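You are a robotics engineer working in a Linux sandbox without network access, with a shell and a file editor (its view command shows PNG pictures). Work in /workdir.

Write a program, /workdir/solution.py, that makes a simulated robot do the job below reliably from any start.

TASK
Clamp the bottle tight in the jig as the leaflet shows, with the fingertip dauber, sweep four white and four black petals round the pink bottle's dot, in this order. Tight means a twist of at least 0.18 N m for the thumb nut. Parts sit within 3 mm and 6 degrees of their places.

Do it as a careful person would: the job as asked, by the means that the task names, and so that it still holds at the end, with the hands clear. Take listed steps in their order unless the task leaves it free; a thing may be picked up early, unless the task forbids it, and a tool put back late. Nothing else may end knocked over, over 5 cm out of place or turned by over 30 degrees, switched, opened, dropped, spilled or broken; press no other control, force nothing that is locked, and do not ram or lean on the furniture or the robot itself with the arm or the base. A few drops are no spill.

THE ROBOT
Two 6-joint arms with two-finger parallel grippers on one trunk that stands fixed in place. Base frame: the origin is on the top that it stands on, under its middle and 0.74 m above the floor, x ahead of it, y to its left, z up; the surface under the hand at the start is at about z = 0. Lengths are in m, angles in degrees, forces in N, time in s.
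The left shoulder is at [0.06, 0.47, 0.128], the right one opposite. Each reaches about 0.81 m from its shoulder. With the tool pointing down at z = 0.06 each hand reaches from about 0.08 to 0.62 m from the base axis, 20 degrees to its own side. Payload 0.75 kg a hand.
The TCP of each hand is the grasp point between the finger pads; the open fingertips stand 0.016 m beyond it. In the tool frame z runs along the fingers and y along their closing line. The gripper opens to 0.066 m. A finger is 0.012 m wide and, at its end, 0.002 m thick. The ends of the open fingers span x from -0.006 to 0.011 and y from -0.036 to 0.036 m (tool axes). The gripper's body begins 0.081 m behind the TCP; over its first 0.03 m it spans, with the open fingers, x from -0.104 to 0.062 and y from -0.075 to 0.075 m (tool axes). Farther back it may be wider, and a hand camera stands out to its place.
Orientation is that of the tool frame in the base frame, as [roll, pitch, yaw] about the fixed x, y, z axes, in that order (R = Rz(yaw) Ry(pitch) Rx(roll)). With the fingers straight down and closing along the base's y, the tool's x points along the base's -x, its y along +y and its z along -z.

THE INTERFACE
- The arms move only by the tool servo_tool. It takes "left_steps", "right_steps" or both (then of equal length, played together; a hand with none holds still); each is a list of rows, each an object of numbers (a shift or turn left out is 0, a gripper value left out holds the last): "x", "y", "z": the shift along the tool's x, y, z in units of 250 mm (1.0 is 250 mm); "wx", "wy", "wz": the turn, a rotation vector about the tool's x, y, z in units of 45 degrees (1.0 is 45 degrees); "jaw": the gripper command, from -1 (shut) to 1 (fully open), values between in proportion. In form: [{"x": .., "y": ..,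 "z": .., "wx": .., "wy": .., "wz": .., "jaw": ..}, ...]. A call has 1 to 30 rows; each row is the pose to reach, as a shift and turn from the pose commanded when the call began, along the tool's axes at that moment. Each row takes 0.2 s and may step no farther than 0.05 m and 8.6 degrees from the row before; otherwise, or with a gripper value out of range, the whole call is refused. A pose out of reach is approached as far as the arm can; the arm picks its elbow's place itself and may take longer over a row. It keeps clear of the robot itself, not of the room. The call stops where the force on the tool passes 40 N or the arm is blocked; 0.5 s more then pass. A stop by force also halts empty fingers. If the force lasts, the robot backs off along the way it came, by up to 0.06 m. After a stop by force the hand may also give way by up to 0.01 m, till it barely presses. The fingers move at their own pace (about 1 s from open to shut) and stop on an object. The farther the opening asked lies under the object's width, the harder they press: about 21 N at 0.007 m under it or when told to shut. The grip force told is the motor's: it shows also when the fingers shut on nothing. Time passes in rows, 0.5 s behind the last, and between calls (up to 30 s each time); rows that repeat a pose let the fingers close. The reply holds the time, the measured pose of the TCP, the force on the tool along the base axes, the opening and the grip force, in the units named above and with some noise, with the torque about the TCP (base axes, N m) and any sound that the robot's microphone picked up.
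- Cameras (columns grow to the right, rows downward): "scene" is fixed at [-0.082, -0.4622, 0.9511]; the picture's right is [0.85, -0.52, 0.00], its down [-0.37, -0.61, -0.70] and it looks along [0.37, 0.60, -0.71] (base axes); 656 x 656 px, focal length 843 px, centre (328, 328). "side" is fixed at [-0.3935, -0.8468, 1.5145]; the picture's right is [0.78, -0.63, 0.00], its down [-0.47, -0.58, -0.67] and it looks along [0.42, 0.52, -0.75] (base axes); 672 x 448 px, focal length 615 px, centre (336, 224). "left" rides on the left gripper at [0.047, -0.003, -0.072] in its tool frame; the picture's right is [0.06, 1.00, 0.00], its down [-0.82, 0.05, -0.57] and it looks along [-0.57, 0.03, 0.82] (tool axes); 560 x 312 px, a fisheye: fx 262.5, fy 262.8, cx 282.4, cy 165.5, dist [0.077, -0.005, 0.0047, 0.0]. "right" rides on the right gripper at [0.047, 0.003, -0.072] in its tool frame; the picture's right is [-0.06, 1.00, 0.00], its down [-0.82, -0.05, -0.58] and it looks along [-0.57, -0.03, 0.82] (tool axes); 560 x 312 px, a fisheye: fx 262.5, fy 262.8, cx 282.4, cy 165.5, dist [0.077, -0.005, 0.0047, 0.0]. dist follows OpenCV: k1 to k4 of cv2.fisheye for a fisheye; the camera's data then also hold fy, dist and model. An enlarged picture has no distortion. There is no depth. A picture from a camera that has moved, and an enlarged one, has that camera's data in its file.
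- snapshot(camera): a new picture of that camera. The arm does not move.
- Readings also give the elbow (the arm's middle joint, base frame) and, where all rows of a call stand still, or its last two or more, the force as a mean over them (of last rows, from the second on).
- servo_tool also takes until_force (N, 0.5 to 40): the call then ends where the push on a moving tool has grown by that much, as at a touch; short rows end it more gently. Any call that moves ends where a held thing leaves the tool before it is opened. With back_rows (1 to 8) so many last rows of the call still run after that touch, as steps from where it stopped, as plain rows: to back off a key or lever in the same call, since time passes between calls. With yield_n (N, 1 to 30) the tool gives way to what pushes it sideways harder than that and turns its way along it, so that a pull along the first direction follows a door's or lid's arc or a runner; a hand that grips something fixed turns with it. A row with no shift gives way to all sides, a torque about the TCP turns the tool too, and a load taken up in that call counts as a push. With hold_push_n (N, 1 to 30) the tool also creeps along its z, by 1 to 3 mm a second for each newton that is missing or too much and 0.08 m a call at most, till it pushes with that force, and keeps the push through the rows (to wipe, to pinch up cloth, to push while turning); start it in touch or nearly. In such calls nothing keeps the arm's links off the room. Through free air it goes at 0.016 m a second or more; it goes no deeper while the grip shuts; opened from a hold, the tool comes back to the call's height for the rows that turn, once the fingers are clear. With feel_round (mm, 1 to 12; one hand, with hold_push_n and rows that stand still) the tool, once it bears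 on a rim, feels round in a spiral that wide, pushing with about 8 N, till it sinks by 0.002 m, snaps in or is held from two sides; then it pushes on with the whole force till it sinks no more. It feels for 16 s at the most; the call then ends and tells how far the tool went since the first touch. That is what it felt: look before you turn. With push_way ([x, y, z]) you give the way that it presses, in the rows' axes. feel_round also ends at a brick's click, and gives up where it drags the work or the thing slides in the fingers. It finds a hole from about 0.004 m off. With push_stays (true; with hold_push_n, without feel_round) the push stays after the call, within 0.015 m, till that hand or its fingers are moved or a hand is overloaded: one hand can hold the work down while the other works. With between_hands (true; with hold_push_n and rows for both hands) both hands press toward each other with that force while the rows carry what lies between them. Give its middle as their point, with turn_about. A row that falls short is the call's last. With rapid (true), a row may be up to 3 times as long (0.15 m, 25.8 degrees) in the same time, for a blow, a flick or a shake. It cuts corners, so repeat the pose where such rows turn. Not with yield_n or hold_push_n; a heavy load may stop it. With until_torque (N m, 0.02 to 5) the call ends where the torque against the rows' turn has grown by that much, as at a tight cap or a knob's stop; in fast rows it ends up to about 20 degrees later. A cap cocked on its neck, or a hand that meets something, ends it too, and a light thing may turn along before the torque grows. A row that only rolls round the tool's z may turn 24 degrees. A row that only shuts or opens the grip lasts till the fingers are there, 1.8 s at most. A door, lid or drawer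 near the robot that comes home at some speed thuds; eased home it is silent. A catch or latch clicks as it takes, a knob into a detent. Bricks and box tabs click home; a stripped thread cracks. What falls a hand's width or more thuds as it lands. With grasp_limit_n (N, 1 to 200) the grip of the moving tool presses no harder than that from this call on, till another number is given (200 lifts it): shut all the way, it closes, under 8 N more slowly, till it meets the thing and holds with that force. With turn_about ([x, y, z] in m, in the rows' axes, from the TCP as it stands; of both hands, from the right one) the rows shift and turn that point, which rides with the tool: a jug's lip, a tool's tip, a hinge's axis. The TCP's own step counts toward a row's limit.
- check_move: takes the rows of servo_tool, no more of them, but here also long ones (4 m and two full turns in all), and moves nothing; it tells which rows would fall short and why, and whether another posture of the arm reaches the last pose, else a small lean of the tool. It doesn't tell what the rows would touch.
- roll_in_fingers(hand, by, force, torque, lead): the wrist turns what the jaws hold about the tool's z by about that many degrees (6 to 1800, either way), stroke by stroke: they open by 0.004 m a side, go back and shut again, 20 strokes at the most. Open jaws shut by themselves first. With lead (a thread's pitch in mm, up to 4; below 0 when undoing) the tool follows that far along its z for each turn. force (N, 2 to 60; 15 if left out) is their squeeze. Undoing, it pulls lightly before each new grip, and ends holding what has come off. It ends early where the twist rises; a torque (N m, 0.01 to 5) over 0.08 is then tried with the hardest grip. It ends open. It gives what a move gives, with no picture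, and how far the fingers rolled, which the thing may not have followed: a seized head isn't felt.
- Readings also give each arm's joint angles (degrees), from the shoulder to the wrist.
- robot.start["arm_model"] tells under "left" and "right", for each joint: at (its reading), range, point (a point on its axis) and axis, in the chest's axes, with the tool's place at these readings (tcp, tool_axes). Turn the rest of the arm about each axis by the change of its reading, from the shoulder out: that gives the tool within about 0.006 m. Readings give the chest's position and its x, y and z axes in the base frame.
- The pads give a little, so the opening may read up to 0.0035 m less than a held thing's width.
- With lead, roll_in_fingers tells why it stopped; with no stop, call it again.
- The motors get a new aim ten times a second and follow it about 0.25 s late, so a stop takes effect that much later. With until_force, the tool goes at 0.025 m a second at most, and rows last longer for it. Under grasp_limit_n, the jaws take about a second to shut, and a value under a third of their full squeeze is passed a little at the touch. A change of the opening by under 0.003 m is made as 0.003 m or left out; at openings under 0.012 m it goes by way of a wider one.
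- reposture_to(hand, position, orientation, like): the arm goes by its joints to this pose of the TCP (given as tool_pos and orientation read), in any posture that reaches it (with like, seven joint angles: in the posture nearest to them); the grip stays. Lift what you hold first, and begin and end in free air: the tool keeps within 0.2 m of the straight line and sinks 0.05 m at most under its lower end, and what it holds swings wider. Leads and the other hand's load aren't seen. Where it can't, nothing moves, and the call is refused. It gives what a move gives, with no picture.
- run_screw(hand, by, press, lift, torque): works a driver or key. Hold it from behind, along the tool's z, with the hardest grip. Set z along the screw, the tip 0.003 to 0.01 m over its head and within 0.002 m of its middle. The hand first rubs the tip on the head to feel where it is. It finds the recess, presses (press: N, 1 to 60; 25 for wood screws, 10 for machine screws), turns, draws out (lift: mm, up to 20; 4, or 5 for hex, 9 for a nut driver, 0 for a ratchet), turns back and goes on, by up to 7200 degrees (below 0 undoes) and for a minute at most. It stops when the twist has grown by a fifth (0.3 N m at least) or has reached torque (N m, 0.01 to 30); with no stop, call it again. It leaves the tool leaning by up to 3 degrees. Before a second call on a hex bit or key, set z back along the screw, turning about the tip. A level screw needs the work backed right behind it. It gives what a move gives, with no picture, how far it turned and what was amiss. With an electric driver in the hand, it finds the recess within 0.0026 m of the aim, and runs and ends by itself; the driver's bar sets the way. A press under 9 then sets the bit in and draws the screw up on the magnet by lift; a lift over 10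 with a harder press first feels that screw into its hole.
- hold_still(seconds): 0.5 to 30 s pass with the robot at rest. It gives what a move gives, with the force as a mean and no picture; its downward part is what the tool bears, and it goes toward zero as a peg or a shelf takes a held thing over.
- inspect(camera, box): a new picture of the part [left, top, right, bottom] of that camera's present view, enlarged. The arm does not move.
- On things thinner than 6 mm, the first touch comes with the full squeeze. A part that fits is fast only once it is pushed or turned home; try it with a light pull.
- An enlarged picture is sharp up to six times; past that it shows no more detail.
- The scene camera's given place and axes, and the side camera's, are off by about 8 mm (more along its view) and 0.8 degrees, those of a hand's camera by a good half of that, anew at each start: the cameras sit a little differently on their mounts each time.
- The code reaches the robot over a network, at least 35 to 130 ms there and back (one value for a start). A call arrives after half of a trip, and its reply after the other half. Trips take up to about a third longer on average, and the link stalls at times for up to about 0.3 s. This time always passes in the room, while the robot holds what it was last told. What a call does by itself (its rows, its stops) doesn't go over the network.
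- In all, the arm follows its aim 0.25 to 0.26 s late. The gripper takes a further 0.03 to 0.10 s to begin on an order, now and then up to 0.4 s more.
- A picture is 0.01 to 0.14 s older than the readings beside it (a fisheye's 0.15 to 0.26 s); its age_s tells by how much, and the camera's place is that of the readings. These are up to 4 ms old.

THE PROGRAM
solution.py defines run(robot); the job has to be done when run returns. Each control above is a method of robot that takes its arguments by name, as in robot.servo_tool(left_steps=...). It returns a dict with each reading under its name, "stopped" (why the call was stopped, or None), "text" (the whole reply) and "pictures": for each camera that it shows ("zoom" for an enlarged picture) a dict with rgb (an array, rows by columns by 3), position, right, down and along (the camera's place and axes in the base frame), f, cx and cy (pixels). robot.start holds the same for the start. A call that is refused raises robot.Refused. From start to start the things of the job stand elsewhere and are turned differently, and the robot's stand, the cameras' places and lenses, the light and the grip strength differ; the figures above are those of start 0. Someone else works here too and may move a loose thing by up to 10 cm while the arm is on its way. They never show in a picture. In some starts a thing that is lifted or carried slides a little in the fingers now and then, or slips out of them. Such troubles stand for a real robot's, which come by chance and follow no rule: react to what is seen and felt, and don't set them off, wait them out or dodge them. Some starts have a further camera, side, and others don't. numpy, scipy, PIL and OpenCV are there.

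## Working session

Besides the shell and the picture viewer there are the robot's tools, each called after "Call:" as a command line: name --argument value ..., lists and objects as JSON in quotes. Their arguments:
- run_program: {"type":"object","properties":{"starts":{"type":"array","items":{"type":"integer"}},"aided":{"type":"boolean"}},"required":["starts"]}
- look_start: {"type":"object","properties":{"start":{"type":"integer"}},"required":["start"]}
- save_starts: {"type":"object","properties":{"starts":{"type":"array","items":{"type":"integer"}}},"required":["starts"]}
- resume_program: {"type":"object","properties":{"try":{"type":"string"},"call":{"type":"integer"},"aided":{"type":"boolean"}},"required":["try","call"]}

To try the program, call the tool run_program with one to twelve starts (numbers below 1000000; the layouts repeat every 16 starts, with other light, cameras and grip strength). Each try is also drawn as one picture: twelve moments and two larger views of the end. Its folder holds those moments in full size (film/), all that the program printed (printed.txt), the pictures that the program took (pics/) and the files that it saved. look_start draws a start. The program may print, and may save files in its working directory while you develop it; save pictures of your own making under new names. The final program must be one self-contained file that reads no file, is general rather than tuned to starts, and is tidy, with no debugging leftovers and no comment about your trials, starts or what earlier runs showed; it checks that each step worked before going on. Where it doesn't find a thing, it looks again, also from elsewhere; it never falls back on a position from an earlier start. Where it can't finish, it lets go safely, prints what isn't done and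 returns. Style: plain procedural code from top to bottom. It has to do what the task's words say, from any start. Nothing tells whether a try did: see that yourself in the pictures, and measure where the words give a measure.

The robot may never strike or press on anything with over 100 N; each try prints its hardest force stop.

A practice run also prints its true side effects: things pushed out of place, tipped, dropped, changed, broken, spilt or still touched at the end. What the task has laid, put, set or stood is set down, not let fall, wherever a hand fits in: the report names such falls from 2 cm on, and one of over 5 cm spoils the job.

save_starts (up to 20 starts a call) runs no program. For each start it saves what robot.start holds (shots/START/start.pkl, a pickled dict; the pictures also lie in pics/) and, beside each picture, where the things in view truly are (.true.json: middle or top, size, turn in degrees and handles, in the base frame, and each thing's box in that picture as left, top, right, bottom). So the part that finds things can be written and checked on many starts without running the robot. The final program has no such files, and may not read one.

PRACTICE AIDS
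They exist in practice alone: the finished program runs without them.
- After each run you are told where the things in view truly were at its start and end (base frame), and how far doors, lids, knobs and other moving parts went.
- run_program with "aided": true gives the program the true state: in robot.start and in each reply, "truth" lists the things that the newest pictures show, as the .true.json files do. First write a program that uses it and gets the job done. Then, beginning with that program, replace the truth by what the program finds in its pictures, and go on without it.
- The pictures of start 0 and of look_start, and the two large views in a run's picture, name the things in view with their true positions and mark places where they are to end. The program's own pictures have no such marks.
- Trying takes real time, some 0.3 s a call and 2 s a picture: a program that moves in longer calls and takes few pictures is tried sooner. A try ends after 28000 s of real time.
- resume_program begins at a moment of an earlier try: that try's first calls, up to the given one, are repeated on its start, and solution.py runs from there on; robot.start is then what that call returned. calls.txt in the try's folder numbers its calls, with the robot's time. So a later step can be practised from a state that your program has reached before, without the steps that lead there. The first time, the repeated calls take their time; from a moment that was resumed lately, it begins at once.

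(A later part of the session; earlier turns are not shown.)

```bash
cd /workdir; cat src/d_arm.py src/e_plan.py src/f_look.py
```

```text
# ---------------------------------------------------------------- the arms

JOINTS = [0, 1, 3, 4, 5, 6]            # the third of the seven readings belongs to no joint
DOWN = pose(R=np.diag([-1.0, 1.0, -1.0]))
FULL_OPENING, EMPTY = 66.0, 6.0        # millimetres; fingers that shut further than EMPTY hold nothing
WRIST_REACH = 0.597                    # from the shoulder, with the elbow still a little bent
TIPS = shift(3.9 * MM, 0, 15.5 * MM)   # the point between the fingertips, in the tool's frame
# What is unknown about an arm: six joint offsets (degrees), the sag of shoulder, elbow and
# wrist (degrees per N m), and the place of its foot beside the jig (mm).
ERROR_SPREAD = np.r_[2.0, 2.0, 2.0, 3.0, 3.0, 3.0, 0.2, 0.4, 1.0, 1.0, 20.0, 20.0, 1.0]


class Failed(Exception):
    """A step of the job could not be done."""


def new_arm(robot, side):
    first = robot.start
    arm = {"robot": robot, "side": side, "model": first["arm_model"][side], "errors": np.zeros(len(ERROR_SPREAD)),
           "error_doubt": np.diag(ERROR_SPREAD ** 2), "sightings": [], "fix": np.zeros(6), "load": None,
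           "chest": pose(first["chest position"], np.array(first["chest axes"]).T)}
    note(arm, first)
    arm["mount"] = inv(arm["read"]) @ prepare(first["pictures"][side])["told"]
    arm["home"] = arm["angles"]
    arm["foot"] = carry(arm["chest"], arm["model"]["point"][0]) * [1, 1, 0]
    return arm


def note(arm, reply):
    side = arm["side"]
    arm["reply"] = reply
    arm["read"] = pose(reply[side + "_tool_pos"],
                       Rotation.from_euler("xyz", reply[side + "_orientation"], degrees=True).as_matrix())
    arm["angles"] = np.array(reply[side + "_joint angles"])[JOINTS]
    arm["opening"] = reply[side + "_opening"] / MM
    arm["force"] = np.array(reply.get(side + "_mean force", reply[side + "_force"]))
    return reply


def forward(arm, angles):
    """Tool poses, joint axes and points on them, for rows of six joint angles."""
    model, angles = arm["model"], np.atleast_2d(angles)
    T = np.tile(arm["chest"], (len(angles), 1, 1))
    axes, points = [], []
    for column, k in enumerate(JOINTS):
        axis, point = unit(np.array(model["axis"][k])), np.array(model["point"][k])
        axes.append(T[:, :3, :3] @ axis)
        points.append(T[:, :3, :3] @ point + T[:, :3, 3])
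        step = np.tile(np.eye(4), (len(angles), 1, 1))
        step[:, :3, :3] = Rotation.from_rotvec(np.outer(angles[:, column] - model["at"][k], axis) * DEG).as_matrix()
        step[:, :3, 3] = point - step[:, :3, :3] @ point
        T = T @ step
    tool = pose(model["tcp"], Rotation.from_matrix(np.array(model["tool_axes"]).T).as_matrix())
    return T @ tool, np.stack(axes, 1), np.stack(points, 1)


def warp(arm, angles, errors):
    """Transforms from the tool's pose as read to its true pose, for rows of joint angles."""
    tools, axes, points = forward(arm, angles)
    hand = tools[:, :3, :3] @ [-0.015, 0, -0.11] + tools[:, :3, 3]
    masses = ((0.8, (points[:, 1] + points[:, 2]) / 2, 1), (0.9, (points[:, 2] + points[:, 4]) / 2, 2), (0.75, hand, 4))
    bent = np.atleast_2d(angles) + errors[:6]
    for joint, sag in zip((1, 2, 3, 4), errors[6:10]):
        for mass, middle, last in masses:
            if joint <= last:
                bent[:, joint] += sag * (np.cross(middle - points[:, joint], [0, 0, -9.8 * mass]) * axes[:, joint]).sum(1)
    return pose(errors[10:] * MM) @ forward(arm, bent)[0] @ np.linalg.inv(tools)


def true_pose(arm, angles):
    return warp(arm, angles, arm["errors"])[0] @ forward(arm, angles)[0][0]


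def hand_pose(arm):
    """Where the tool truly is: the reading, corrected by the calibration and by the last look."""
    T = warp(arm, arm["angles"], arm["errors"])[0] @ arm["read"]
    return pose(T[:3, 3] + arm["fix"][:3], Rotation.from_rotvec(arm["fix"][3:]).as_matrix() @ T[:3, :3])


def correct(arm, true):
    """Takes over a true pose of the tool that was seen in a picture."""
    T = warp(arm, arm["angles"], arm["errors"])[0] @ arm["read"]
    arm["fix"] = np.r_[true[:3, 3] - T[:3, 3], to_vector(true @ inv(T))[3:]]


def pose_doubt(arm):
    """Covariance of the tool's true pose, in its own frame."""
    base = warp(arm, arm["angles"], arm["errors"])[0] @ arm["read"]
    rates = np.stack([to_vector(inv(base) @ warp(arm, arm["angles"], arm["errors"] + 0.01 * step)[0] @ arm["read"])
                      for step in np.eye(len(ERROR_SPREAD))], 1) / 0.01
    return rates @ arm["error_doubt"] @ rates.T + np.diag(spread(1.0, 0.3) ** 2)


def calibrate(arm):
    """Fits the arm's errors to all the tool poses that were seen against the jig."""
    angles, reads, trues, weights = (np.array(column) for column in zip(*arm["sightings"]))

    def misses(errors):
        gaps = np.linalg.inv(trues) @ warp(arm, angles, errors) @ reads
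        gaps = np.c_[gaps[:, :3, 3], Rotation.from_matrix(gaps[:, :3, :3]).as_rotvec()]
        return np.r_[np.einsum("kij,kj->ki", weights, gaps).ravel(), errors / ERROR_SPREAD]

    result = least_squares(misses, arm["errors"], loss="soft_l1", f_scale=2.0)
    arm["errors"], arm["error_doubt"] = result.x, np.linalg.inv(result.jac.T @ result.jac)


def joint_rates(arm, angles):
    """How the tool shifts and turns, in the base's axes, for each degree of each joint."""
    tools, axes, points = forward(arm, angles)
    return np.r_[np.cross(axes[0], tools[0, :3, 3] - points[0]).T, axes[0].T] * DEG


def overreach(arm, angles):
    """For rows of joint angles, how far they are beyond a safe range (degrees) or reach (mm); below zero within both."""
    low, high = np.array(arm["model"]["range"])[JOINTS].T
    points = forward(arm, angles)[2]
    beyond = np.maximum(low + 3 - angles, angles - high + 3).max(-1)
    return np.maximum(beyond, (np.linalg.norm(points[:, 4] - points[:, 1], axis=1) - WRIST_REACH) / MM)


def angles_for(arm, target):
    """Joint angles that put the tool at a true pose with the elbow up, or None if it is out of reach."""
    bearing = np.arctan2(*(target[:3, 3] - 0.19 * target[:3, 2] - arm["foot"])[1::-1]) / DEG
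    angles = np.array([arm["model"]["axis"][0][2] * bearing, 10.0, 100.0, 0.0, 70.0, 0.0])
    tools, axes, _ = forward(arm, angles)
    angles[5] = wrap(heading(inv(tools[0]) @ target) * np.sign(axes[0, 5] @ tools[0, :3, 2]))
    for _ in range(20):
        tool = true_pose(arm, angles)
        gap = np.r_[target[:3, 3] - tool[:3, 3], to_vector(target @ inv(tool))[3:]]
        if np.abs(gap).max() < 1e-4:
            angles[5] = wrap(angles[5])
            return angles if overreach(arm, angles)[0] < 0 else None
        rates = joint_rates(arm, angles)
        step = np.linalg.solve(rates.T @ rates + 1e-9 * np.eye(6), rates.T @ gap)
        angles = angles + step * min(1, 25 / np.abs(step).max())
    return None


def row(step, jaw=None):
    values = dict(zip(("x", "y", "z", "wx", "wy", "wz"), map(float, np.r_[step[:3] / 0.25, step[3:] / DEG / 45])))
    return values if jaw is None else {**values, "jaw": jaw}


def play(arm, rows, **options):
    """Plays rows. Unless options ask for a stop, a stop means that the hand has met or lost something."""
    try:
        reply = note(arm, arm["robot"].servo_tool(**{arm["side"] + "_steps": rows}, **options))
    except arm["robot"].Refused as refusal:
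        raise Failed("a move of the %s arm was refused: %s" % (arm["side"], refusal))
    if reply["stopped"] and not options:
        raise Failed("the %s arm %s" % (arm["side"], reply["stopped"].split(";")[0]))
    return reply


def follow(arm, path, rest=1, **options):
    """Plays tool poses, given relative to the present one, in as few calls as they need."""
    path, origin = list(path) + [path[-1]] * rest, np.eye(4)
    for first in range(0, len(path), 30):
        reply = play(arm, [row(to_vector(inv(origin) @ T)) for T in path[first:first + 30]], **options)
        origin = path[first:first + 30][-1]
        if reply["stopped"]:
            break
    return reply


def eased(step, pace=20.0, spin=6.0):
    """Shares of a step, row by row, that start and end gently: pace mm and spin degrees a row at most."""
    count = int(np.ceil(1.3 * max(np.linalg.norm(step[:3]) / MM / pace, np.linalg.norm(step[3:]) / DEG / spin, 0.1)))
    s = np.arange(1, count + 1) / count
    return s - 0.3 * np.sin(2 * np.pi * s) / (2 * np.pi)


def glide(arm, target, pace=20.0, rest=1, **options):
    """A straight move to a true pose near by."""
    step = to_vector(inv(hand_pose(arm)) @ target)
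    return follow(arm, [from_vector(step * s) for s in eased(step, pace)], rest, **options)


def settle(arm, target, mm=(1.0, 1.0, 2.0), degrees=0.7, tries=12, point=np.eye(4)):
    """Nudges a point that rides with the tool to a true pose; the joints stick, so it takes many small steps."""
    for count in range(tries + 1):
        now = hand_pose(arm) @ point
        gap = np.r_[target[:3, 3] - now[:3, 3], to_vector(target @ inv(now))[3:]]
        if (np.abs(to_vector(inv(target) @ now)) <= spread(np.array(mm), np.array(degrees))).all():
            return True
        if count < tries:
            gap *= np.r_[0.55, 0.55, 0.8, 0.5, 0.5, 0.5] if count else 0.8
            aim = pose(now[:3, 3] + gap[:3], Rotation.from_rotvec(gap[3:]).as_matrix() @ now[:3, :3])
            glide(arm, aim @ inv(point), rest=0)
    return False


def set_opening(arm, millimetres, rows=1, **options):
    jaw = float(np.clip(2 * millimetres / FULL_OPENING - 1, -1, 1))
    return play(arm, [{"jaw": jaw}] * rows, **options)


# ---------------------------------------------------------------- keeping clear

ROOMY = 0.02      # the distance from everything that long moves keep


def finger_solids(opening, grow):
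    sections = (((8.9, -1), (0, 2), 15.5), ((20, -21), (5, 26), -39), ((26, -28), (6, 34), -52), ((20, -28), (8, 34), -80))
    return [solid([(x, side * (opening / 2 + y), z) for xs, ys, z in piece for x in xs for y in ys], grow)
            for side in (1, -1) for piece in (sections[:2], sections[1:])]


@cache
def hand_skin(opening):
    """Points on the fingers, the rail, the camera, the mount opposite it and the wrist, in the tool's frame."""
    body = (((-28, 26), (-75, 75), (-115, -81)), ((35, 62), (-12, 12), (-88, -64)),
            ((-104, -55), (-23, 23), (-140, -98)), ((-32, 32), (-35, 35), (-230, -115)))
    return np.concatenate([skin(finger_solids(opening, 0), 6), skin([block(*ranges) for ranges in body], 13)])


def distance_to(things, clouds):
    """For each cloud of points, its least distance from the things' solids; below zero where it reaches into one."""
    least = np.full(len(clouds), ROOMY + 0.025)
    points, owners = clouds.reshape(-1, 3), np.repeat(np.arange(len(clouds)), clouds.shape[1])
    low, high = points.min(0), points.max(0)
    for thing in things:
        for body in thing["shape"]["solids"]:
            corners = carry(thing["pose"], body["corners"])
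            start, end = corners.min(0) - least.max(), corners.max(0) + least.max()
            if (start < high).all() and (end > low).all():
                near = ((points > start) & (points < end)).all(1)
                gaps = carry(inv(thing["pose"]), points[near]) @ body["planes"][:, :3].T + body["planes"][:, 3]
                np.minimum.at(least, owners[near], gaps.max(1))
    return least


def obstacles(arm, room, *spared):
    """All that stands on the table, but for the held part and the spared ones."""
    parts = [part for part in room["parts"] if not any(part is other for other in (arm["load"], *spared))]
    return [room["jig"]] + room["racks"] + parts


def off_foot(points):
    """How far points, given from the arm's foot, are from the space that the robot keeps free round that foot."""
    radius, height = np.hypot(points[..., 0], points[..., 1]), points[..., 2]
    return np.minimum(np.maximum(radius - 0.106, height - 0.076), np.maximum(radius - 0.068, height - 0.17)).min(-1)


def clearance(arm, room, angles, things, opening, cargo=None):
    """For rows of joint angles, how far the hand, points that it carries and the arm's links are from everything."""
    tools, axes, points = forward(arm, angles)
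    true = warp(arm, angles, arm["errors"]) @ tools
    own = hand_skin(round(opening))
    hand = (own if cargo is None else np.concatenate([own, cargo])) @ true[:, :3, :3].transpose(0, 2, 1) + true[:, None, :3, 3]
    own = own @ tools[:, :3, :3].transpose(0, 2, 1) + tools[:, None, :3, 3]
    shoulder, elbow, wrist = points[:, 1], points[:, 2], points[:, 4]
    knee = shoulder + Rotation.from_rotvec(-11.3 * DEG * axes[:, 1]).apply(elbow - shoulder)
    links = np.concatenate([np.linspace(shoulder, knee, 16, axis=1), np.linspace(elbow, wrist, 12, axis=1)], 1)
    upper_arm = np.linalg.norm(own[:, ::5, None] - links[:, None, :12:2], axis=-1).min((1, 2)) - 0.05
    foot_error = arm["errors"][10:] * MM
    return np.min([distance_to(things + room["walls"], hand), distance_to(room["walls"], links + foot_error) - 0.022,
                   hand[..., 2].min(1) + 0.007, upper_arm, off_foot(own - arm["foot"]),
                   off_foot(hand - arm["foot"] - foot_error) + 0.008], 0)


def cargo_of(arm):
    return carry(arm["grip"], arm["load"]["kind"]["skin"]) if arm["load"] else None


def swing(arm, goal, pace=28.0):
    """A move in which all joints turn evenly to the goal's angles."""
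    fine = forward(arm, np.linspace(arm["angles"], goal, 21))[0]
    length, twist = (20 * max(np.linalg.norm(to_vector(inv(a) @ b)[part]) for a, b in zip(fine, fine[1:]))
                     for part in (slice(3), slice(3, 6)))
    shares = eased(np.r_[length, 0, 0, twist, 0, 0], pace if length > 0.08 else pace / 3, 8.0)
    arm["fix"] = np.zeros(6)
    follow(arm, inv(fine[0]) @ forward(arm, arm["angles"] + np.outer(shares, goal - arm["angles"]))[0])


def stations(a, b):
    """Joint angles at short intervals on an even move."""
    return np.linspace(a, b, int(np.abs(b - a)[:5].max() / 1.5 + abs(b - a)[5] / 8) + 3)


def way_out(arm, start, hub, measure):
    """Joint angles on the roomiest short way from start to the hub, found step by step on a lattice."""
    moves = np.array([move for move in product((-1, 0, 1), (-1, 0, 1), (0, 1)) if any(move)])
    least = min(measure(start)[0] - 0.0015, 0.003)
    hub = np.r_[hub[:5], start[5]]
    queue, visited = [(0.0, 0.0, (0, 0, 0), [tuple(start)])], set()
    while queue and len(visited) < 500:
        _, cost, cell, way = heappop(queue)
        if cell not in visited:
            visited.add(cell)
            here = np.array(way[-1])
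            if measure(here)[0] > ROOMY and measure(stations(here, hub)).min() > ROOMY:
                return np.array(way + [hub])
            steps = np.linalg.solve(joint_rates(arm, here), np.c_[moves * 0.012, 0 * moves].T).T * [1, 1, 1, 1, 1, 0]
            steps *= np.minimum(1, 10 / np.abs(steps).max(1, keepdims=True))
            gaps = np.minimum(measure(here + steps / 2), measure(here + steps))
            costs = cost + np.linalg.norm(moves, axis=1) * (1 + 4 * (1 - gaps / ROOMY).clip(0) ** 2)
            remaining = np.linalg.norm(forward(arm, here + steps)[0][:, :3, 3] - forward(arm, hub)[0][0, :3, 3], axis=1)
            for k in np.flatnonzero((gaps > least) & (overreach(arm, here + steps) < max(overreach(arm, here)[0], 0))):
                heappush(queue, (costs[k] + 2 * remaining[k] / 0.012, costs[k], tuple(cell + moves[k]),
                                 way + [tuple(here + steps[k])]))
    raise Failed("the %s arm finds no clear way" % arm["side"])


def find_way(arm, room, goal):
    """Joint angles to pass on a clear way to the goal: by a hub in free air, with all short cuts that are as safe."""
    things, cargo = obstacles(arm, room), cargo_of(arm)

    def measure(angles):
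        return clearance(arm, room, angles, things, arm["opening"], cargo)

    if measure(stations(arm["angles"], goal)).min() > ROOMY:
        return [goal]
    inward = unit(room["jig"]["pose"][:3, 3] - arm["foot"])
    hub = angles_for(arm, pose(arm["foot"] + 0.33 * inward + [0, 0, 0.25]) @ DOWN)
    way = np.concatenate([way_out(arm, arm["angles"], hub, measure), way_out(arm, goal, hub, measure)[::-1]])
    gaps, passed = measure(way).clip(None, ROOMY), [0]
    while passed[-1] < len(way) - 1:
        for k in range(len(way) - 1, passed[-1], -1):
            cut = stations(way[passed[-1]], way[k])
            nearest = np.linalg.norm(cut[:, None, :3] - way[passed[-1]:k + 1, :3], axis=-1).argmin(1)
            if k == passed[-1] + 1 or (measure(cut) > gaps[passed[-1] + nearest] - 0.002).all():
                passed.append(k)
                break
    debug("way with", len(passed) - 2, "vias; gaps", gaps[passed] / MM)
    return way[passed[1:]]


def travel(arm, room, target, pace=28.0):
    """Goes to a true pose on a clear way."""
    goal = angles_for(arm, target)
    if goal is None:
        raise Failed("a pose is out of the %s arm's reach" % arm["side"])
    for angles in find_way(arm, room, goal):
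        swing(arm, angles, pace)


def go_home(arm, room):
    for angles in find_way(arm, room, arm["home"]):
        swing(arm, angles)

# ---------------------------------------------------------------- looking with a hand's camera

def finger_edges(opening):
    """The edges of the two fingers that the hand's camera sees, in the tool's frame."""
    lines = (((8.9, -0.1, 15.5), (-1, -0.1, 15.5), 0.6), ((-1, -0.1, 15.5), (-14, 3.5, -20), 1.5),
             ((8.9, 1.8, 15.5), (15.2, 15.6, -16), 1.5))
    return [stroke(*[(x, side * (opening / 2 + y), z) for x, y, z in (a, b)], pitch)
            for side in (1, -1) for a, b, pitch in lines]


def snapshot(arm):
    return prepare(arm["robot"].snapshot(camera=arm["side"])["pictures"][arm["side"]])


def enlarged(arm, wide, points, margin=12):
    """An enlarged picture of the part of the hand camera's view that holds these points."""
    pixels = project(wide, carry(inv(hand_pose(arm) @ arm["mount"]), points))
    rows, columns = wide["rgb"].shape[:2]
    low, high = (np.clip(end, 0, [columns, rows]) for end in (pixels.min(0), pixels.max(0)))
    half = np.clip((high - low).max() / 2 + margin, 50, 150)
    middle = np.clip((low + high) / 2, half, [columns - half, rows - half])
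    box = [int(value) for value in np.r_[middle - half, middle + half]]
    return prepare(arm["robot"].inspect(camera=arm["side"], box=box)["pictures"]["zoom"])


def own_blockers(arm, tool):
    """What hides the view from the hand itself: the fingers, and what they hold."""
    blockers = [placed(shape([], finger_solids(arm["opening"], 1.0)), tool)]
    if arm["load"]:
        blockers.append(placed(arm["load"]["shape"], tool @ arm["grip"]))
    return blockers


def find_mount(arm):
    """Finds the camera's place on the hand from how it sees the open and half-open fingers."""
    told = None
    for opening in (FULL_OPENING, 36.0, FULL_OPENING):
        set_opening(arm, opening, 4)
        wide = snapshot(arm)
        fingers = placed(shape(finger_edges(arm["opening"]), []), np.eye(4))
        if told is None:
            told, doubt = inv(arm["read"]) @ wide["told"], np.diag(spread(np.array([4, 4, 6]), 0.35) ** 2)
            A = transfer(told)
            arm["mount"] = inv(search(wide, told, fingers, [], A @ doubt @ A.T, 5000)) @ told
            arm["mount"] = pose(fit([wide], arm["mount"], [fingers], doubt=doubt)[:3, 3], told[:3, :3])
        near = enlarged(arm, wide, carry(hand_pose(arm), fingers["shape"]["edges"][:, :3]), 0)
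        arm["mount"] = fit([wide, near], arm["mount"], [fingers], doubt=doubt, reaches=(4, 3, 2, 2))
        doubt = wide["doubt"] + np.diag(spread(0.2, 0.05) ** 2)
    if fingers["match"] < 0.6:
        raise Failed("the %s camera does not make out its fingers" % arm["side"])


def camera_doubt(arm):
    A = transfer(inv(arm["mount"]))
    return A @ pose_doubt(arm) @ A.T


def sight_jig(arm, room, view, wide_search=False):
    """Finds the tool's true pose from the jig's edges, and adds it to the arm's calibration."""
    jig, tool = room["jig"], hand_pose(arm)
    camera, doubt = tool @ arm["mount"], camera_doubt(arm)
    others = [part for part in room["parts"] if part is not arm["load"]]
    if wide_search:
        A = transfer(inv(jig["pose"]) @ camera)
        seen = search(view, camera, jig, own_blockers(arm, tool) + others, A @ doubt @ A.T, 4000)
        camera = jig["pose"] @ inv(seen) @ camera
    camera = fit([view], camera, [jig], own_blockers(arm, camera @ inv(arm["mount"])) + others, 4 * doubt, (5, 3, 2, 2))
    debug("jig match %.2f of %d" % (jig["match"], jig["count"]), to_vector(inv(tool) @ camera @ inv(arm["mount"])) / spread(1, 1))
    if jig["match"] < 0.75 or jig["count"] < (200 if wide_search else 60):
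        return False
    A = transfer(arm["mount"])
    weight = np.linalg.cholesky(np.linalg.inv(A @ view["doubt"] @ A.T + np.diag(spread(0.5, 0.25) ** 2))).T
    arm["sightings"].append((arm["angles"], arm["read"], camera @ inv(arm["mount"]), weight))
    calibrate(arm)
    correct(arm, camera @ inv(arm["mount"]))
    return True


def sight_load(arm, room, view):
    """Finds how the held part sits between the fingers, in which it may have slid and swivelled."""
    blockers = own_blockers(arm, np.eye(4))[:1] + [placed(thing["shape"], inv(hand_pose(arm)) @ thing["pose"])
                                                   for thing in obstacles(arm, room)]
    best, grip = 0.0, None
    for mm, degrees, count in (((2.5, 0.7, 2.5), (1.5, 5, 1.5), 800), ((6, 1.5, 6), (10, 20, 4), 4000)):
        if best < 0.85 and arm["opening"] > EMPTY:
            load = placed(arm["load"]["shape"], arm["grip"], mm, degrees, inv(arm["grip"]) @ TIPS)
            match = locate(view, arm["mount"], load, blockers, count)
            debug("load match %.2f of %d" % (load["match"], load["count"]), gap(TIPS, load["pose"] @ inv(arm["grip"]) @ TIPS))
            keep("load", view, arm["mount"], [load], blockers)
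            if match > best + 0.05:
                best, grip = match, load["pose"]
    if best < 0.6:
        raise Failed("the %s has slipped in the fingers" % arm["load"]["kind"]["name"])
    arm["grip"] = grip


def sight_part(arm, room, part, view, mm=6.0, degrees=5.0, tilt=0.7, rise=3.0):
    """Finds a standing part near where it was last seen. Returns whether it is there."""
    tool = hand_pose(arm)
    blockers = own_blockers(arm, tool) + obstacles(arm, room, part)
    seen = placed(part["shape"], part["pose"], (mm, mm, rise), (tilt, tilt, degrees))
    there = locate(view, tool @ arm["mount"], seen, blockers, 1200 if mm < 10 else 4000) > 0.65
    debug(part["kind"]["name"], "match %.2f of %d" % (seen["match"], seen["count"]), gap(part["pose"], seen["pose"]))
    keep("part", view, tool @ arm["mount"], [seen], blockers)
    if there:
        part["pose"] = seen["pose"]
    return there


def aimed(arm, point, distance, yaw, lean=0.0, ahead=-16.0):
    """A tool pose that shows a point at this distance, so many degrees off the camera's axis."""
    R = (turn("z", yaw) @ turn("y", lean) @ DOWN)[:3, :3]
    sight = arm["mount"][:3, :3] @ [0, np.sin(ahead * DEG), np.cos(ahead * DEG)]
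    return pose(np.asarray(point) - R @ (arm["mount"][:3, 3] + distance * sight), R)
```

```bash
cd /workdir; cat src/g_find.py src/g_survey.py src/k_main.py; cat dev_hooks.py tools/common.py
```

```text
# ---------------------------------------------------------------- finding the jig and calibrating on it

CELL = 0.003
MAP_X, MAP_Y = np.meshgrid(np.arange(-0.1, 0.8, CELL), np.arange(-0.8, 0.8, CELL))


def shown_at(view, image, points):
    """An image's values where these points of the room lie in its view, and which of them it shows."""
    points = carry(inv(view["camera"]), points)
    pixels = project(view, points)
    return sample(image, pixels), in_frame(view, pixels) & (unit(points)[..., 2] > 0.4) & (sample(view["open"], pixels) > 0)


def level(z):
    return np.stack([MAP_X, MAP_Y, np.full_like(MAP_X, z)], -1)


def share(views, images, points):
    """The mean of the images' values at points, over the views that show them; a lone view counts less."""
    values, shown = map(np.array, zip(*[shown_at(view, image, points) for view, image in zip(views, images)]))
    return (values * shown).sum(0) / (shown.sum(0) + 0.3)


def find_flat(views, shape_of_thing, allowed=True):
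    """The pose on the table at which the long edges of a flat thing's top suit the pictures best."""
    heights, counts = np.unique(shape_of_thing["edges"][:, 2], return_counts=True)
    edges = shape_of_thing["edges"][shape_of_thing["edges"][:, 2] == heights[counts.argmax()]][::4]
    laid_out = [shown_at(view, view["image"], level(edges[0, 2])) for view in views]
    maps = sum(edge_maps({"image": image}, 1) * shown for image, shown in laid_out) / (sum(shown for _, shown in laid_out) + 0.3)
    border = int(np.linalg.norm(edges[:, :2], axis=1).max() / CELL) + 2
    maps = np.pad(np.float32(maps * allowed), ((0, 0), (border, border), (border, border)))
    rows, columns = MAP_X.shape
    results = []
    for yaw in range(0, 360, 2):
        R = turn("z", yaw)[:3, :3]
        cells, along = np.round(edges[:, :3] @ R.T / CELL).astype(int) + border, edges[:, 3:] @ R.T
        bins = np.round(np.arctan2(-along[:, 0], along[:, 1]) * 8 / np.pi).astype(int) % 8
        merit = sum(maps[k, v:v + rows, u:u + columns] for k, (u, v, _) in zip(bins, cells))
        best = np.unravel_index(merit.argmax(), merit.shape)
        results.append((merit[best], shift(MAP_X[best], MAP_Y[best]) @ turn("z", yaw)))
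    return max(results, key=lambda result: result[0])[1]


def find_jig(robot):
    """The jig as one of the fixed cameras shows it."""
    for camera in [name for name in ("scene", "side") if name in robot.start["pictures"]] * 2:
        view = prepare(robot.snapshot(camera=camera)["pictures"][camera])
        jig = placed(jig_shape(), find_flat([view], jig_shape()), (30, 30, 0), (0, 0, 3))
        fit([view], view["told"], [jig], doubt=np.diag(spread(8, 0.8) ** 2))
        debug("jig by", camera, jig["match"], jig["pose"][:3, 3] / MM, heading(jig["pose"]))
        if jig["match"] > 0.55:
            return placed(jig["shape"], jig["pose"])
    raise Failed("the jig was not found")


def jig_views(arm, room):
    """Joint angles at which the hand is above the jig and sees many of its edges, each with their number."""
    jig, lens, rng, views = room["jig"], prepare(arm["robot"].start["pictures"][arm["side"]]), np.random.default_rng(0), []
    for _ in range(250):
        point = carry(jig["pose"], [0, rng.uniform(-0.15, 0.15), 0.018])
        bearing = np.arctan2(*(point - arm["foot"])[1::-1]) / DEG
        tool = aimed(arm, point, rng.uniform(0.24, 0.36), bearing + rng.uniform(-120, 120), rng.uniform(-25, 25))
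        tool = pose(tool[:3, 3]) @ turn("z", bearing) @ turn("y", rng.uniform(-15, 10)) @ turn("z", -bearing) @ pose(R=tool[:3, :3])
        above = carry(inv(jig["pose"]), tool[:3, 3])
        angles = angles_for(arm, tool) if abs(above[0]) < 0.11 and above[2] > 0.18 else None
        if angles is not None and angles[1] > -12:
            count = len(visible_edges(lens, tool @ arm["mount"], jig, own_blockers(arm, tool)))
            if count > 330:
                views.append((angles, count))
    return views


def calibrate_on_jig(arm, room):
    """Looks at the jig from many postures, each as unlike the earlier ones as can be."""
    views, visited = jig_views(arm, room), []
    debug(len(views), "jig views")
    while views and len(visited) < 14 and len(arm["sightings"]) < 7:
        if arm["sightings"]:
            merits = [min(np.linalg.norm((angles - other) * [1, 1, 1, 1, 1, 0.4]) for other in visited)
                      for angles, _ in views]
        else:
            merits = [count for _, count in views]
        angles, _ = views.pop(int(np.argmax(merits)))
        for station in find_way(arm, room, angles):
            swing(arm, station)
        if not visited:
            find_mount(arm)
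        visited.append(angles)
        view = snapshot(arm)
        sight_jig(arm, room, view, wide_search=True)
        record("calib", arm, view)
    debug("errors", arm["errors"])
    if len(arm["sightings"]) < 4:
        raise Failed("the %s camera does not make out the jig" % arm["side"])

# ---------------------------------------------------------------- surveying the table

# Places to look from: degrees inward from straight ahead of an arm's foot, distance from it, and the hand's lean.
NEAR_FAN = ((82, 0.27, 25), (62, 0.27, 25), (42, 0.27, 25), (22, 0.27, 25), (2, 0.27, 25))
FAR_FAN = ((5, 0.39, 10), (16, 0.4, -10), (28, 0.41, 10), (42, 0.41, -10), (52, 0.42, 10))


def blot(view, image, thing):
    """Clears the pixels of an image that a thing takes up in the view."""
    for body in thing["shape"]["solids"]:
        pixels = project(view, carry(inv(view["camera"]) @ thing["pose"], skin([body], 5)))
        cv2.fillConvexPoly(image, cv2.convexHull(pixels.round().astype(np.int32)), 0)


def with_tones(arm, view):
    """Adds to a hand camera's view where it truly was, what the hand hides, and its colours beside the wood's."""
    view["camera"], view["blockers"] = hand_pose(arm) @ arm["mount"], own_blockers(arm, hand_pose(arm))
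    for blocker in view["blockers"]:
        blot(view, view["open"], blocker)
    tones = view["image"] @ np.float32([[1 / 3, 1, 0], [1 / 3, -1, 1], [1 / 3, 0, -1]])
    warm = (view["open"] > 0) & (tones[..., 2] > 0) & (np.abs(tones[..., 1] + tones[..., 2] - 0.6) < 0.3)
    view["tones"] = tones - np.median(tones[warm], 0)
    return view


def of_colour(view, colour):
    """How surely, from 0 to 1, each pixel lies within a colour's ranges."""
    low, high = np.float32(colour).T
    return np.clip(0.5 + np.minimum(view["tones"] - low, high - view["tones"]) / np.float32([0.2, 0.06, 0.06]), 0, 1).min(-1)


def look_round(arm, room, fan, aside=0.0):
    """Views of the table from a fan of high places; aside, in degrees, gives other places than the usual ones."""
    views, inward = [], -np.sign(arm["foot"][1])
    for bearing, radius, lean in fan:
        place = pose(arm["foot"] + arm["errors"][10:] * MM) @ turn("z", inward * (bearing + aside))
        travel(arm, room, place @ shift(radius, 0, 0.25) @ turn("z", -2 * inward * aside) @ turn("y", lean) @ DOWN)
        view = snapshot(arm)
        sight_jig(arm, room, view)
        views.append(with_tones(arm, view))
        record("survey", arm, views[-1], jig=room["jig"]["pose"], foot=arm["foot"])
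    return views


def find_walls(views):
    """The cards that lean at the back of the table and the wall at its left, from where the wood ends in something pale."""
    paper, wood = (share(views, [of_colour(view, colour) for view in views], level(0)) for colour in (PAPER, WOOD))
    votes = paper - 3 * (wood > 0.5)
    back, left = (np.cumsum(np.flip(votes, axis), axis) for axis in (1, 0))
    walled = left.max(0) > 20
    wall = np.median(MAP_Y[::-1, 0][left.argmax(0)][walled]) / MM if walled.sum() > 30 else 900.0
    solids = [block((-600, 1000), (wall - margin, 1000), (z, 1000)) for margin, z in ((0, -10), (47, 250))]
    ys = MAP_Y[:, 0] / MM
    feet = np.where((back.max(1) > 5) & (ys < wall - 10), MAP_X[0, ::-1][back.argmax(1)], MAP_X.max()) / MM
    feet, first = grey_opening(median_filter(feet, 9), 61), 0
    for k in range(8, len(feet)):
        if k == len(feet) - 1 or (k - first >= 8 and np.ptp(feet[first:k + 1]) > 7):
            foot = feet[first:k].min() - 2
            solids.append(solid([(x, y, z) for x, z in ((foot, 0), (foot + 65, 280), (1000, 0), (1000, 280))
                                 for y in (ys[first] - 3, ys[k] + 3)]))
            first = k
    return [placed(shape([], solids), np.eye(4))]


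def refine(views, thing, blockers):
    """Fits a standing thing's edges in each view that shows it, and takes their middle. Returns how many views agree."""
    poses = []
    for view in views:
        camera, hiding = view["camera"], view["blockers"] + blockers
        seen = placed(thing["shape"], thing["pose"], (7, 7, 0), (1, 1, 5))
        facing_eye = ~hidden(camera[:3, 3], carry(seen["pose"], outline(seen, camera[:3, 3])[:, :3]), [seen])
        if len(visible_edges(view, camera, seen, hiding)) > 0.7 * facing_eye.sum():
            if locate(view, camera, seen, hiding, 400) > 0.75:
                poses.append(to_vector(inv(thing["pose"]) @ seen["pose"]))
    if not poses:
        return 0
    middle = np.median(poses, 0)
    thing["pose"] = thing["pose"] @ from_vector(middle * [1, 1, 0, 0, 0, 1])
    return (np.linalg.norm((poses - middle)[:, :3], axis=1) < 4 * MM).sum()


def covers(thing, points, margin):
    """Which points lie over a thing, within a margin."""
    corners = np.concatenate([body["corners"] for body in thing["shape"]["solids"]])[:, :2]
    points = carry(inv(thing["pose"]), points)[..., :2]
    return ((points > corners.min(0) - margin) & (points < corners.max(0) + margin)).all(-1)


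def find_rack(views, room):
    rack = placed(rack_shape(), find_flat(views, rack_shape(), open_table(room)))
    return [rack] if refine(views, rack, []) else []


def open_table(room):
    """The cells of the map that are ahead of the robot, and neither on the jig nor behind a wall."""
    cells = level(0.001)
    free = ~covers(room["jig"], cells, 0.004) & (MAP_X > 0.03) & (np.hypot(MAP_X, MAP_Y) > 0.1)
    for body in room["walls"][0]["shape"]["solids"]:
        free &= (cells @ body["planes"][:, :3].T + body["planes"][:, 3]).max(-1) > 0
    return free


def find_parts(views, room, sort, count):
    """Up to so many upright parts of a sort: the places where the views agree on its colour and on its edges."""
    images = [of_colour(view, sort["colour"]) for view in views]
    points = sort["skin"][np.random.default_rng(0).permutation(len(sort["skin"]))[:70]]
    size, table, found = np.linalg.norm(points[:, :2], axis=1).max(), open_table(room), []
    for (view, image), part in product(zip(views, images), room["parts"]):
        if part["kind"] is sort:
            blot(view, image, part)

    def merit(tries, _=None):
        return share(views, images, points @ tries[:, :3, :3].transpose(0, 2, 1) + tries[:, None, :3, 3]).mean(1)

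    while len(found) < count + 3 and sum(score > 0.75 for score, _ in found) < count:
        evidence = share(views, images, level(sort["height"] + np.percentile(points[:, 2], 70)))
        evidence = (cv2.GaussianBlur(evidence, (0, 0), 1.5) - cv2.GaussianBlur(evidence, (0, 0), size / CELL + 3)) * table
        cell = np.unravel_index(evidence.argmax(), evidence.shape)
        if evidence[cell] < 0.15:
            break
        T = climb(shift(MAP_X[cell], MAP_Y[cell], sort["height"]), np.diag([size / 2, size / 2, 0, 0, 0, 2]) ** 2, merit, 700)
        if any(covers(rack, T[:3, 3], 0) for rack in room["racks"]):
            T = shift(z=RACK_FLOOR * MM) @ T
        part = {**placed(sort["shape"], T), "kind": sort}
        agreeing = refine(views, part, room["parts"]) if merit(T[None])[0] > 0.3 else 0
        found.append((merit(T[None])[0] + (0.1 * min(agreeing, 3) if agreeing else -0.18), part))
        debug("   ", sort["name"], where(room, part["pose"])[[0, 1, 2, 5]], "peak %.2f colour %.2f" % (evidence[cell], merit(T[None])[0]), "views", agreeing)
        table &= ~covers(part, level(0), 0.005) & (np.hypot(MAP_X - MAP_X[cell], MAP_Y - MAP_Y[cell]) > 0.015)
        for view, image in zip(views, images):
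            blot(view, image, part)
    return [part for score, part in sorted(found, key=lambda entry: -entry[0])[:count] if score > 0.5]


def find_paints(views, middle, reach):
    """The palette's big white and big black blob of paint within reach of a place, or None."""
    x, y = np.meshgrid(*[np.arange(-reach, reach, MM) + centre for centre in middle[:2]])
    cells, peaks = np.stack([x, y, np.full_like(x, 12 * MM)], -1), []
    for colour, radius in ((WHITE, 9.5), (BLACK, 7)):
        seen = share(views, [of_colour(view, colour) for view in views], cells)
        round_spot = cv2.GaussianBlur(seen, (0, 0), 0.6 * radius) - cv2.GaussianBlur(seen, (0, 0), 1.2 * radius)
        tops = (round_spot == cv2.dilate(round_spot, np.ones((11, 11)))) & (round_spot > 0.12)
        peaks.append(list(zip(round_spot[tops], cells[tops])))
    pairs = [(white * black, {"white": a, "black": b}) for (white, a), (black, b) in product(*peaks)
             if 0.044 < np.linalg.norm(a - b) < 0.058 and white * black > 0.07]
    debug("    paints", [(round(float(v), 3), p["white"][:2] / MM, p["black"][:2] / MM) for v, p in sorted(pairs, key=lambda pair: -pair[0])[:3]])
    return max(pairs, key=lambda pair: pair[0])[1] if pairs else None


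def find_loose(arm, room, fan, needed, views=()):
    """Finds anew the needed parts that are not on the jig; where some are missing, looks from other places too.

    Returns the views.
    """
    kept = [part for part in room["parts"] if part is arm["load"] or covers(room["jig"], part["pose"][:3, 3], 0)
            or not any(part["kind"] is sort for sort, _ in needed)]
    views = list(views)
    for aside in (0, 10):
        if aside or not views:
            views += look_round(arm, room, fan, aside)
        room["parts"], missing = list(kept), 0
        for sort, count in needed:
            count -= sum(part["kind"] is sort for part in kept)
            found = find_parts(views, room, sort, count) if count else []
            room["parts"] += found
            missing += count - len(found)
        if not missing:
            break
    return views


def loose(room, sort):
    """The parts of a sort that are not yet fitted."""
    parts = [part for part in room["parts"] if part["kind"] is sort and not part.get("fitted")]
    if not parts:
        raise Failed("the %s is not found" % sort["name"])
    return parts


def forget(room, part):
    room["parts"] = [other for other in room["parts"] if other is not part]

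# ---------------------------------------------------------------- the job

# For each arm: where it looks from, and what it looks for.
DUTIES = {"left": (NEAR_FAN + FAR_FAN[::-1], ((BOTTLE, 1), (STOP, 2), (SADDLE, 2), (REST, 1), (BAR, 1), (NUT, 2))),
          "right": (FAR_FAN, ((HANDLE, 1),))}
# Petals: the paint, the distance from the dot in mm, and the angles at which the arc starts and ends.
PETALS = [("white", 16.3, *ends) for ends in ((-5, 95), (185, 85), (5, -95), (175, 275))]
PETALS += [("black", 13.2, *ends) for ends in ((-50, 50), (130, 230), (140, 40), (220, 320))]


def get_clear(arm, room):
    """After a failed step: finds out whether the hand still holds its part, and draws it away from the work."""
    note(arm, arm["robot"].hold_still(seconds=1.0))
    if arm["opening"] < EMPTY:
        arm["load"] = None
    if arm["load"]:
        sight_load(arm, room, snapshot(arm))
    else:
        set_opening(arm, max(arm["opening"] + 10, 30), 3)
        if hand_pose(arm)[2, 3] < 0.17:
            glide(arm, hand_pose(arm) @ shift(z=-0.03), 8)
    rise_clear(arm, room)


def persist(arm, room, step, *arguments):
    """Does a step; where it fails, gets clear, looks over the table again and starts it anew."""
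    for attempt in range(6):
        try:
            if attempt:
                get_clear(arm, room)
                if not arm["load"] and room["walls"]:
                    find_loose(arm, room, *DUTIES[arm["side"]])
            mark(step, arguments, attempt)
            return step(arm, room, *arguments)
        except Failed as failure:
            print("Trouble:", failure)
            trouble = failure
    raise trouble


def put_down(arm, room):
    """Ends an arm's work safely: stands whatever it holds on the table, and goes home."""
    get_clear(arm, room)
    if arm["load"]:
        if arm["load"]["kind"] is DAUBER:
            put_dauber_back(arm, room)
        elif arm["load"]["kind"] is BOTTLE:
            lay_bottle(arm, room)
        else:
            set_aside(arm, room)
    go_home(arm, room)


def survey(left, right, room):
    """Calibrates both arms on the jig, and finds the walls, the rack and the loose parts."""
    persist(right, room, calibrate_on_jig)
    views = persist(right, room, look_round, DUTIES["right"][0])
    persist(right, room, go_home)
    persist(left, room, calibrate_on_jig)
    left_views = persist(left, room, look_round, DUTIES["left"][0])
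    room["walls"] = find_walls(left_views + views)
    room["racks"] = find_rack(left_views, room)
    persist(left, room, find_loose, *DUTIES["left"], left_views)


def find_tools(arm, room):
    """Finds the dauber and the paints on the palette."""
    views = find_loose(arm, room, *DUTIES["right"])
    room["paints"] = find_paints(views, arm["foot"] + [0.35, 0.2, 0], 0.35)
    if not room["paints"]:
        room["paints"] = find_paints(look_round(arm, room, FAR_FAN, -10), arm["foot"] + [0.35, 0.2, 0], 0.35)
    if not room["paints"]:
        raise Failed("the palette is not found")


def run(robot):
    robot = Counter(robot)
    left, right = new_arm(robot, "left"), new_arm(robot, "right")
    room = {"jig": None, "racks": [], "parts": [], "walls": [], "paints": None, "dot": None}
    STATE.update(robot=robot, left=left, right=right, room=room)
    to_do = ["saddles", "end stops", "neck rest", "bottle", "clamp bar", "thumb nuts", "white petals", "black petals",
             "dauber back in its block"]
    arm = None
    try:
        room["jig"] = find_jig(robot)
        survey(left, right, room)
        arm = left
        for y in (-105, -15):
            persist(arm, room, fit_part, SADDLE, (0, y, SLOT_FLOOR), 12)
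        to_do.remove("saddles")
        for y in (-154, 154):
            persist(arm, room, fit_part, STOP, (0, y, SLOT_FLOOR), 12)
        to_do.remove("end stops")
        persist(arm, room, fit_part, REST, (0, 90, PLATE), 105)
        to_do.remove("neck rest")
        persist(arm, room, fit_bottle)
        to_do.remove("bottle")
        persist(arm, room, fit_part, BAR, (0, 90, 92), 31)
        to_do.remove("clamp bar")
        nuts = []
        for x, y in STUDS[::-1]:
            nuts.append(persist(arm, room, fit_part, NUT, (x, y, 113), 10))
            persist(arm, room, fasten, nuts[-1])
        persist(arm, room, fasten, nuts[0])
        to_do.remove("thumb nuts")
        persist(arm, room, go_home)

        arm = right
        persist(arm, room, find_tools)
        for paint in ("white", "black"):
            for petal in PETALS:
                if petal[0] == paint:
                    persist(arm, room, paint_petal, *petal)
            to_do.remove(paint + " petals")
        persist(arm, room, put_dauber_back)
        to_do.remove("dauber back in its block")
        persist(arm, room, go_home)
        print("The bottle is clamped and the petals are painted.")
    except Failed as failure:
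        print("Stopped: %s. Not done: %s." % (failure, ", ".join(to_do) or "going home"))
        for _ in range(3 if arm else 0):
            try:
                put_down(arm, room)
                break
            except Failed as further:
                print("Trouble:", further)
    finally:
        finish(robot)

import pickle
np.set_printoptions(precision=2,suppress=True,linewidth=200)
TRACE=[];RECORDS=[];KEPT=[0]
import builtins,os
def print(*a,flush=True):
    if os.getcwd()=='/workdir': return builtins.print(*a,flush=True)
    with open('log.txt','a') as f: builtins.print(*a,file=f)
def debug(*a): print(*a)
def show(v): return np.r_[v[:3]/MM,v[3:]/DEG]
def gap(A,B): return show(to_vector(inv(A)@B))
def draw(view,camera,things,blockers=(),scale=2,col=(255,0,0)):
    im=cv2.resize(view['rgb'],None,fx=scale,fy=scale,interpolation=cv2.INTER_CUBIC)
    for t in things:
        e=visible_edges(view,camera,t,list(things)+list(blockers))
        if not len(e): continue
        px,n=traces(view,inv(camera)@t['pose'],e)
        o,s=nearest_steps(view,px,n,2,t["shape"].get("tint"))
        for p,oo,ss in zip((px+0.5)*scale-0.5,o,s):
            cv2.circle(im,(int(round(p[0]*16)),int(round(p[1]*16))),12,(0,255,0) if abs(oo)<1.2 and ss>0.055 else col,-1,cv2.LINE_AA,4)
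    return im
def keep(name,view,camera,things,blockers=()):
    KEPT[0]+=1
    cv2.imwrite('k%03d_%s.jpg'%(KEPT[0],name),draw(view,camera,things,blockers,2 if view.get('model')=='fisheye' else 1)[...,::-1])
    print('   [k%03d]'%KEPT[0])
def record(name,arm,view,**more):
    RECORDS.append(dict(name=name,side=arm['side'],view={k:x for k,x in view.items() if k not in("image","tones","open","blockers")},tool=hand_pose(arm),mount=arm['mount'],angles=arm['angles'],read=arm['read'],opening=arm['opening'],errors=arm['errors'],**more))
def dump():
    pickle.dump(RECORDS,open('records.pkl','wb'));np.savetxt('trace.txt',np.array(TRACE).reshape(-1,6),'%.2f')
class Counter:
    def __init__(s,r): s.r=r; s.n=0; s.start=r.start; s.Refused=r.Refused
    def __getattr__(s,k):
        f=getattr(s.r,k)
        def g(**kw):
            s.n+=1; return f(**kw)
        return g
def save_state(name,robot,**state):
    def strip(o):
        return {k:(None if k in('robot','reply') else v) for k,v in o.items()} if isinstance(o,dict) and 'robot' in o else o
    pickle.dump({'n':robot.n,**{k:strip(v) for k,v in state.items()}},open('state_%s.pkl'%name,'wb'))
    print('STATE',name,'after call',robot.n,flush=True)
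def load_state(path,robot):
    st=pickle.load(open(path,'rb'));kinds={k['name']:k for k in(SADDLE,STOP,REST,BOTTLE,BAR,NUT,HOLDER,HANDLE)}
    robot.n=st.get('n',273)
    for v in st.values():
        if isinstance(v,dict) and 'robot' in v: v['robot']=robot;note(v,robot.hold_still(seconds=0.5))
    for p in st['room']['parts']:
        p['kind']=kinds.get(p['kind']['name'],p['kind']);p['shape']=p['kind']['shape']
    return st
def refresh(room):
    room['jig']['shape']=jig_shape()
    for f in room['fixtures']+room['walls']: f['shape'].setdefault('tint',None)
STATE={}
def mark(step,arguments,attempt):
    robot=STATE['robot'];k=STATE['k']=STATE.get('k',0)+1
    name=step.__name__+''.join(' '+(a['name'] if isinstance(a,dict) and 'name' in a else str(a) if isinstance(a,(str,int,float)) or (isinstance(a,tuple) and not isinstance(a[0],tuple)) else '') for a in arguments)
    print('=====',k,name,'attempt',attempt,'call',robot.n,'t',max(STATE[s]['reply']['t'] for s in('left','right')))
    def strip(o): return {k:(None if k in('robot','reply') else v) for k,v in o.items()}
    pickle.dump({'n':robot.n,'left':strip(STATE['left']),'right':strip(STATE['right']),'room':STATE['room']},open('state_%02d.pkl'%k,'wb'))
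def finish(robot):
    print('===== END call',robot.n,'t',max(STATE[s]['reply']['t'] for s in('left','right')));dump()
def resume(robot,path):
    robot=Counter(robot);st=pickle.load(open(path,'rb'))
    kinds={(k['name'],len(k['skin'])):k for k in(SADDLE,STOP,REST,BOTTLE,BAR,NUT,HOLDER,HANDLE,DAUBER)}
    robot.n=st['n']
    for s in('left','right'): st[s]['robot']=robot
    reply=robot.hold_still(seconds=0.5)
    for s in('left','right'): note(st[s],reply)
    for p in st['room']['parts']:
        p['kind']=kinds[p['kind']['name'],len(p['kind']['skin'])];p['shape']=p['kind']['shape']
    for t in [st['room']['jig']]: t.setdefault('doubt',np.zeros((6,6)))
    STATE.update(robot=robot,left=st['left'],right=st['right'],room=st['room'])
    return robot,st['left'],st['right'],st['room']

NAMES={'bottle saddle':SADDLE,'end stop':STOP,'neck rest':REST,'clamp bar':BAR,'thumb nut':NUT,'pink bottle':BOTTLE}
TRUE_JIG=shift(0.275,0.11)
def truth_room(robot,room):
    F=room['jig']['pose']@inv(TRUE_JIG)
    room['parts']=[]
    for t in robot.start['truth']:
        if t['name'] in NAMES:
            k=NAMES[t['name']]
            T=shift(t['centre'][0],t['centre'][1],t['foot_top_z'][0])@turn('z',t['yaw']+90) if k is not BOTTLE else shift(*t['centre'])@turn('z',-90)
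            room['parts'].append({**placed(k['shape'],F@T),'kind':k})
    room['fixtures']=[room['jig'],placed(rack_shape(),F@shift(0.43,0.41))]
    room['walls']=[placed(shape([],[block((-600,900),(622,900),(-10,900)),block((-600,900),(575,900),(250,900)),solid([(x,y,z) for x,z in((530,0),(610,270),(900,0),(900,270)) for y in(-600,340)]),solid([(x,y,z) for x,z in((580,0),(630,270),(900,0),(900,270)) for y in(340,700)])]),F)]
def survey_views(arm,room):
    for bearing,radius,lean in((-2,0.27,25),(-22,0.27,25),(-42,0.27,25),(-62,0.27,25),(-82,0.27,25),(-50,0.42,10),(-28,0.42,10),(-5,0.40,10)):
        T=pose(arm['foot']+arm['errors'][10:]*MM)@turn('z',bearing)@shift(radius,0,0.25)@turn('y',lean)@DOWN
        travel(arm,room,T); record('survey',arm,snapshot(arm))
def where(room,T): return gap(room['jig']['pose'],T)
def truth(robot,name,camera='side'):
    if 'truth' not in robot.start: return
    p=robot.snapshot(camera=camera if camera in robot.start['pictures'] else 'scene');print('   TRUTH',[(t['centre'],t['yaw'],t['tilt']) for t in p['truth'] if name in t['name'] and (name!='nut' or t['centre'][2]>.02)])
```

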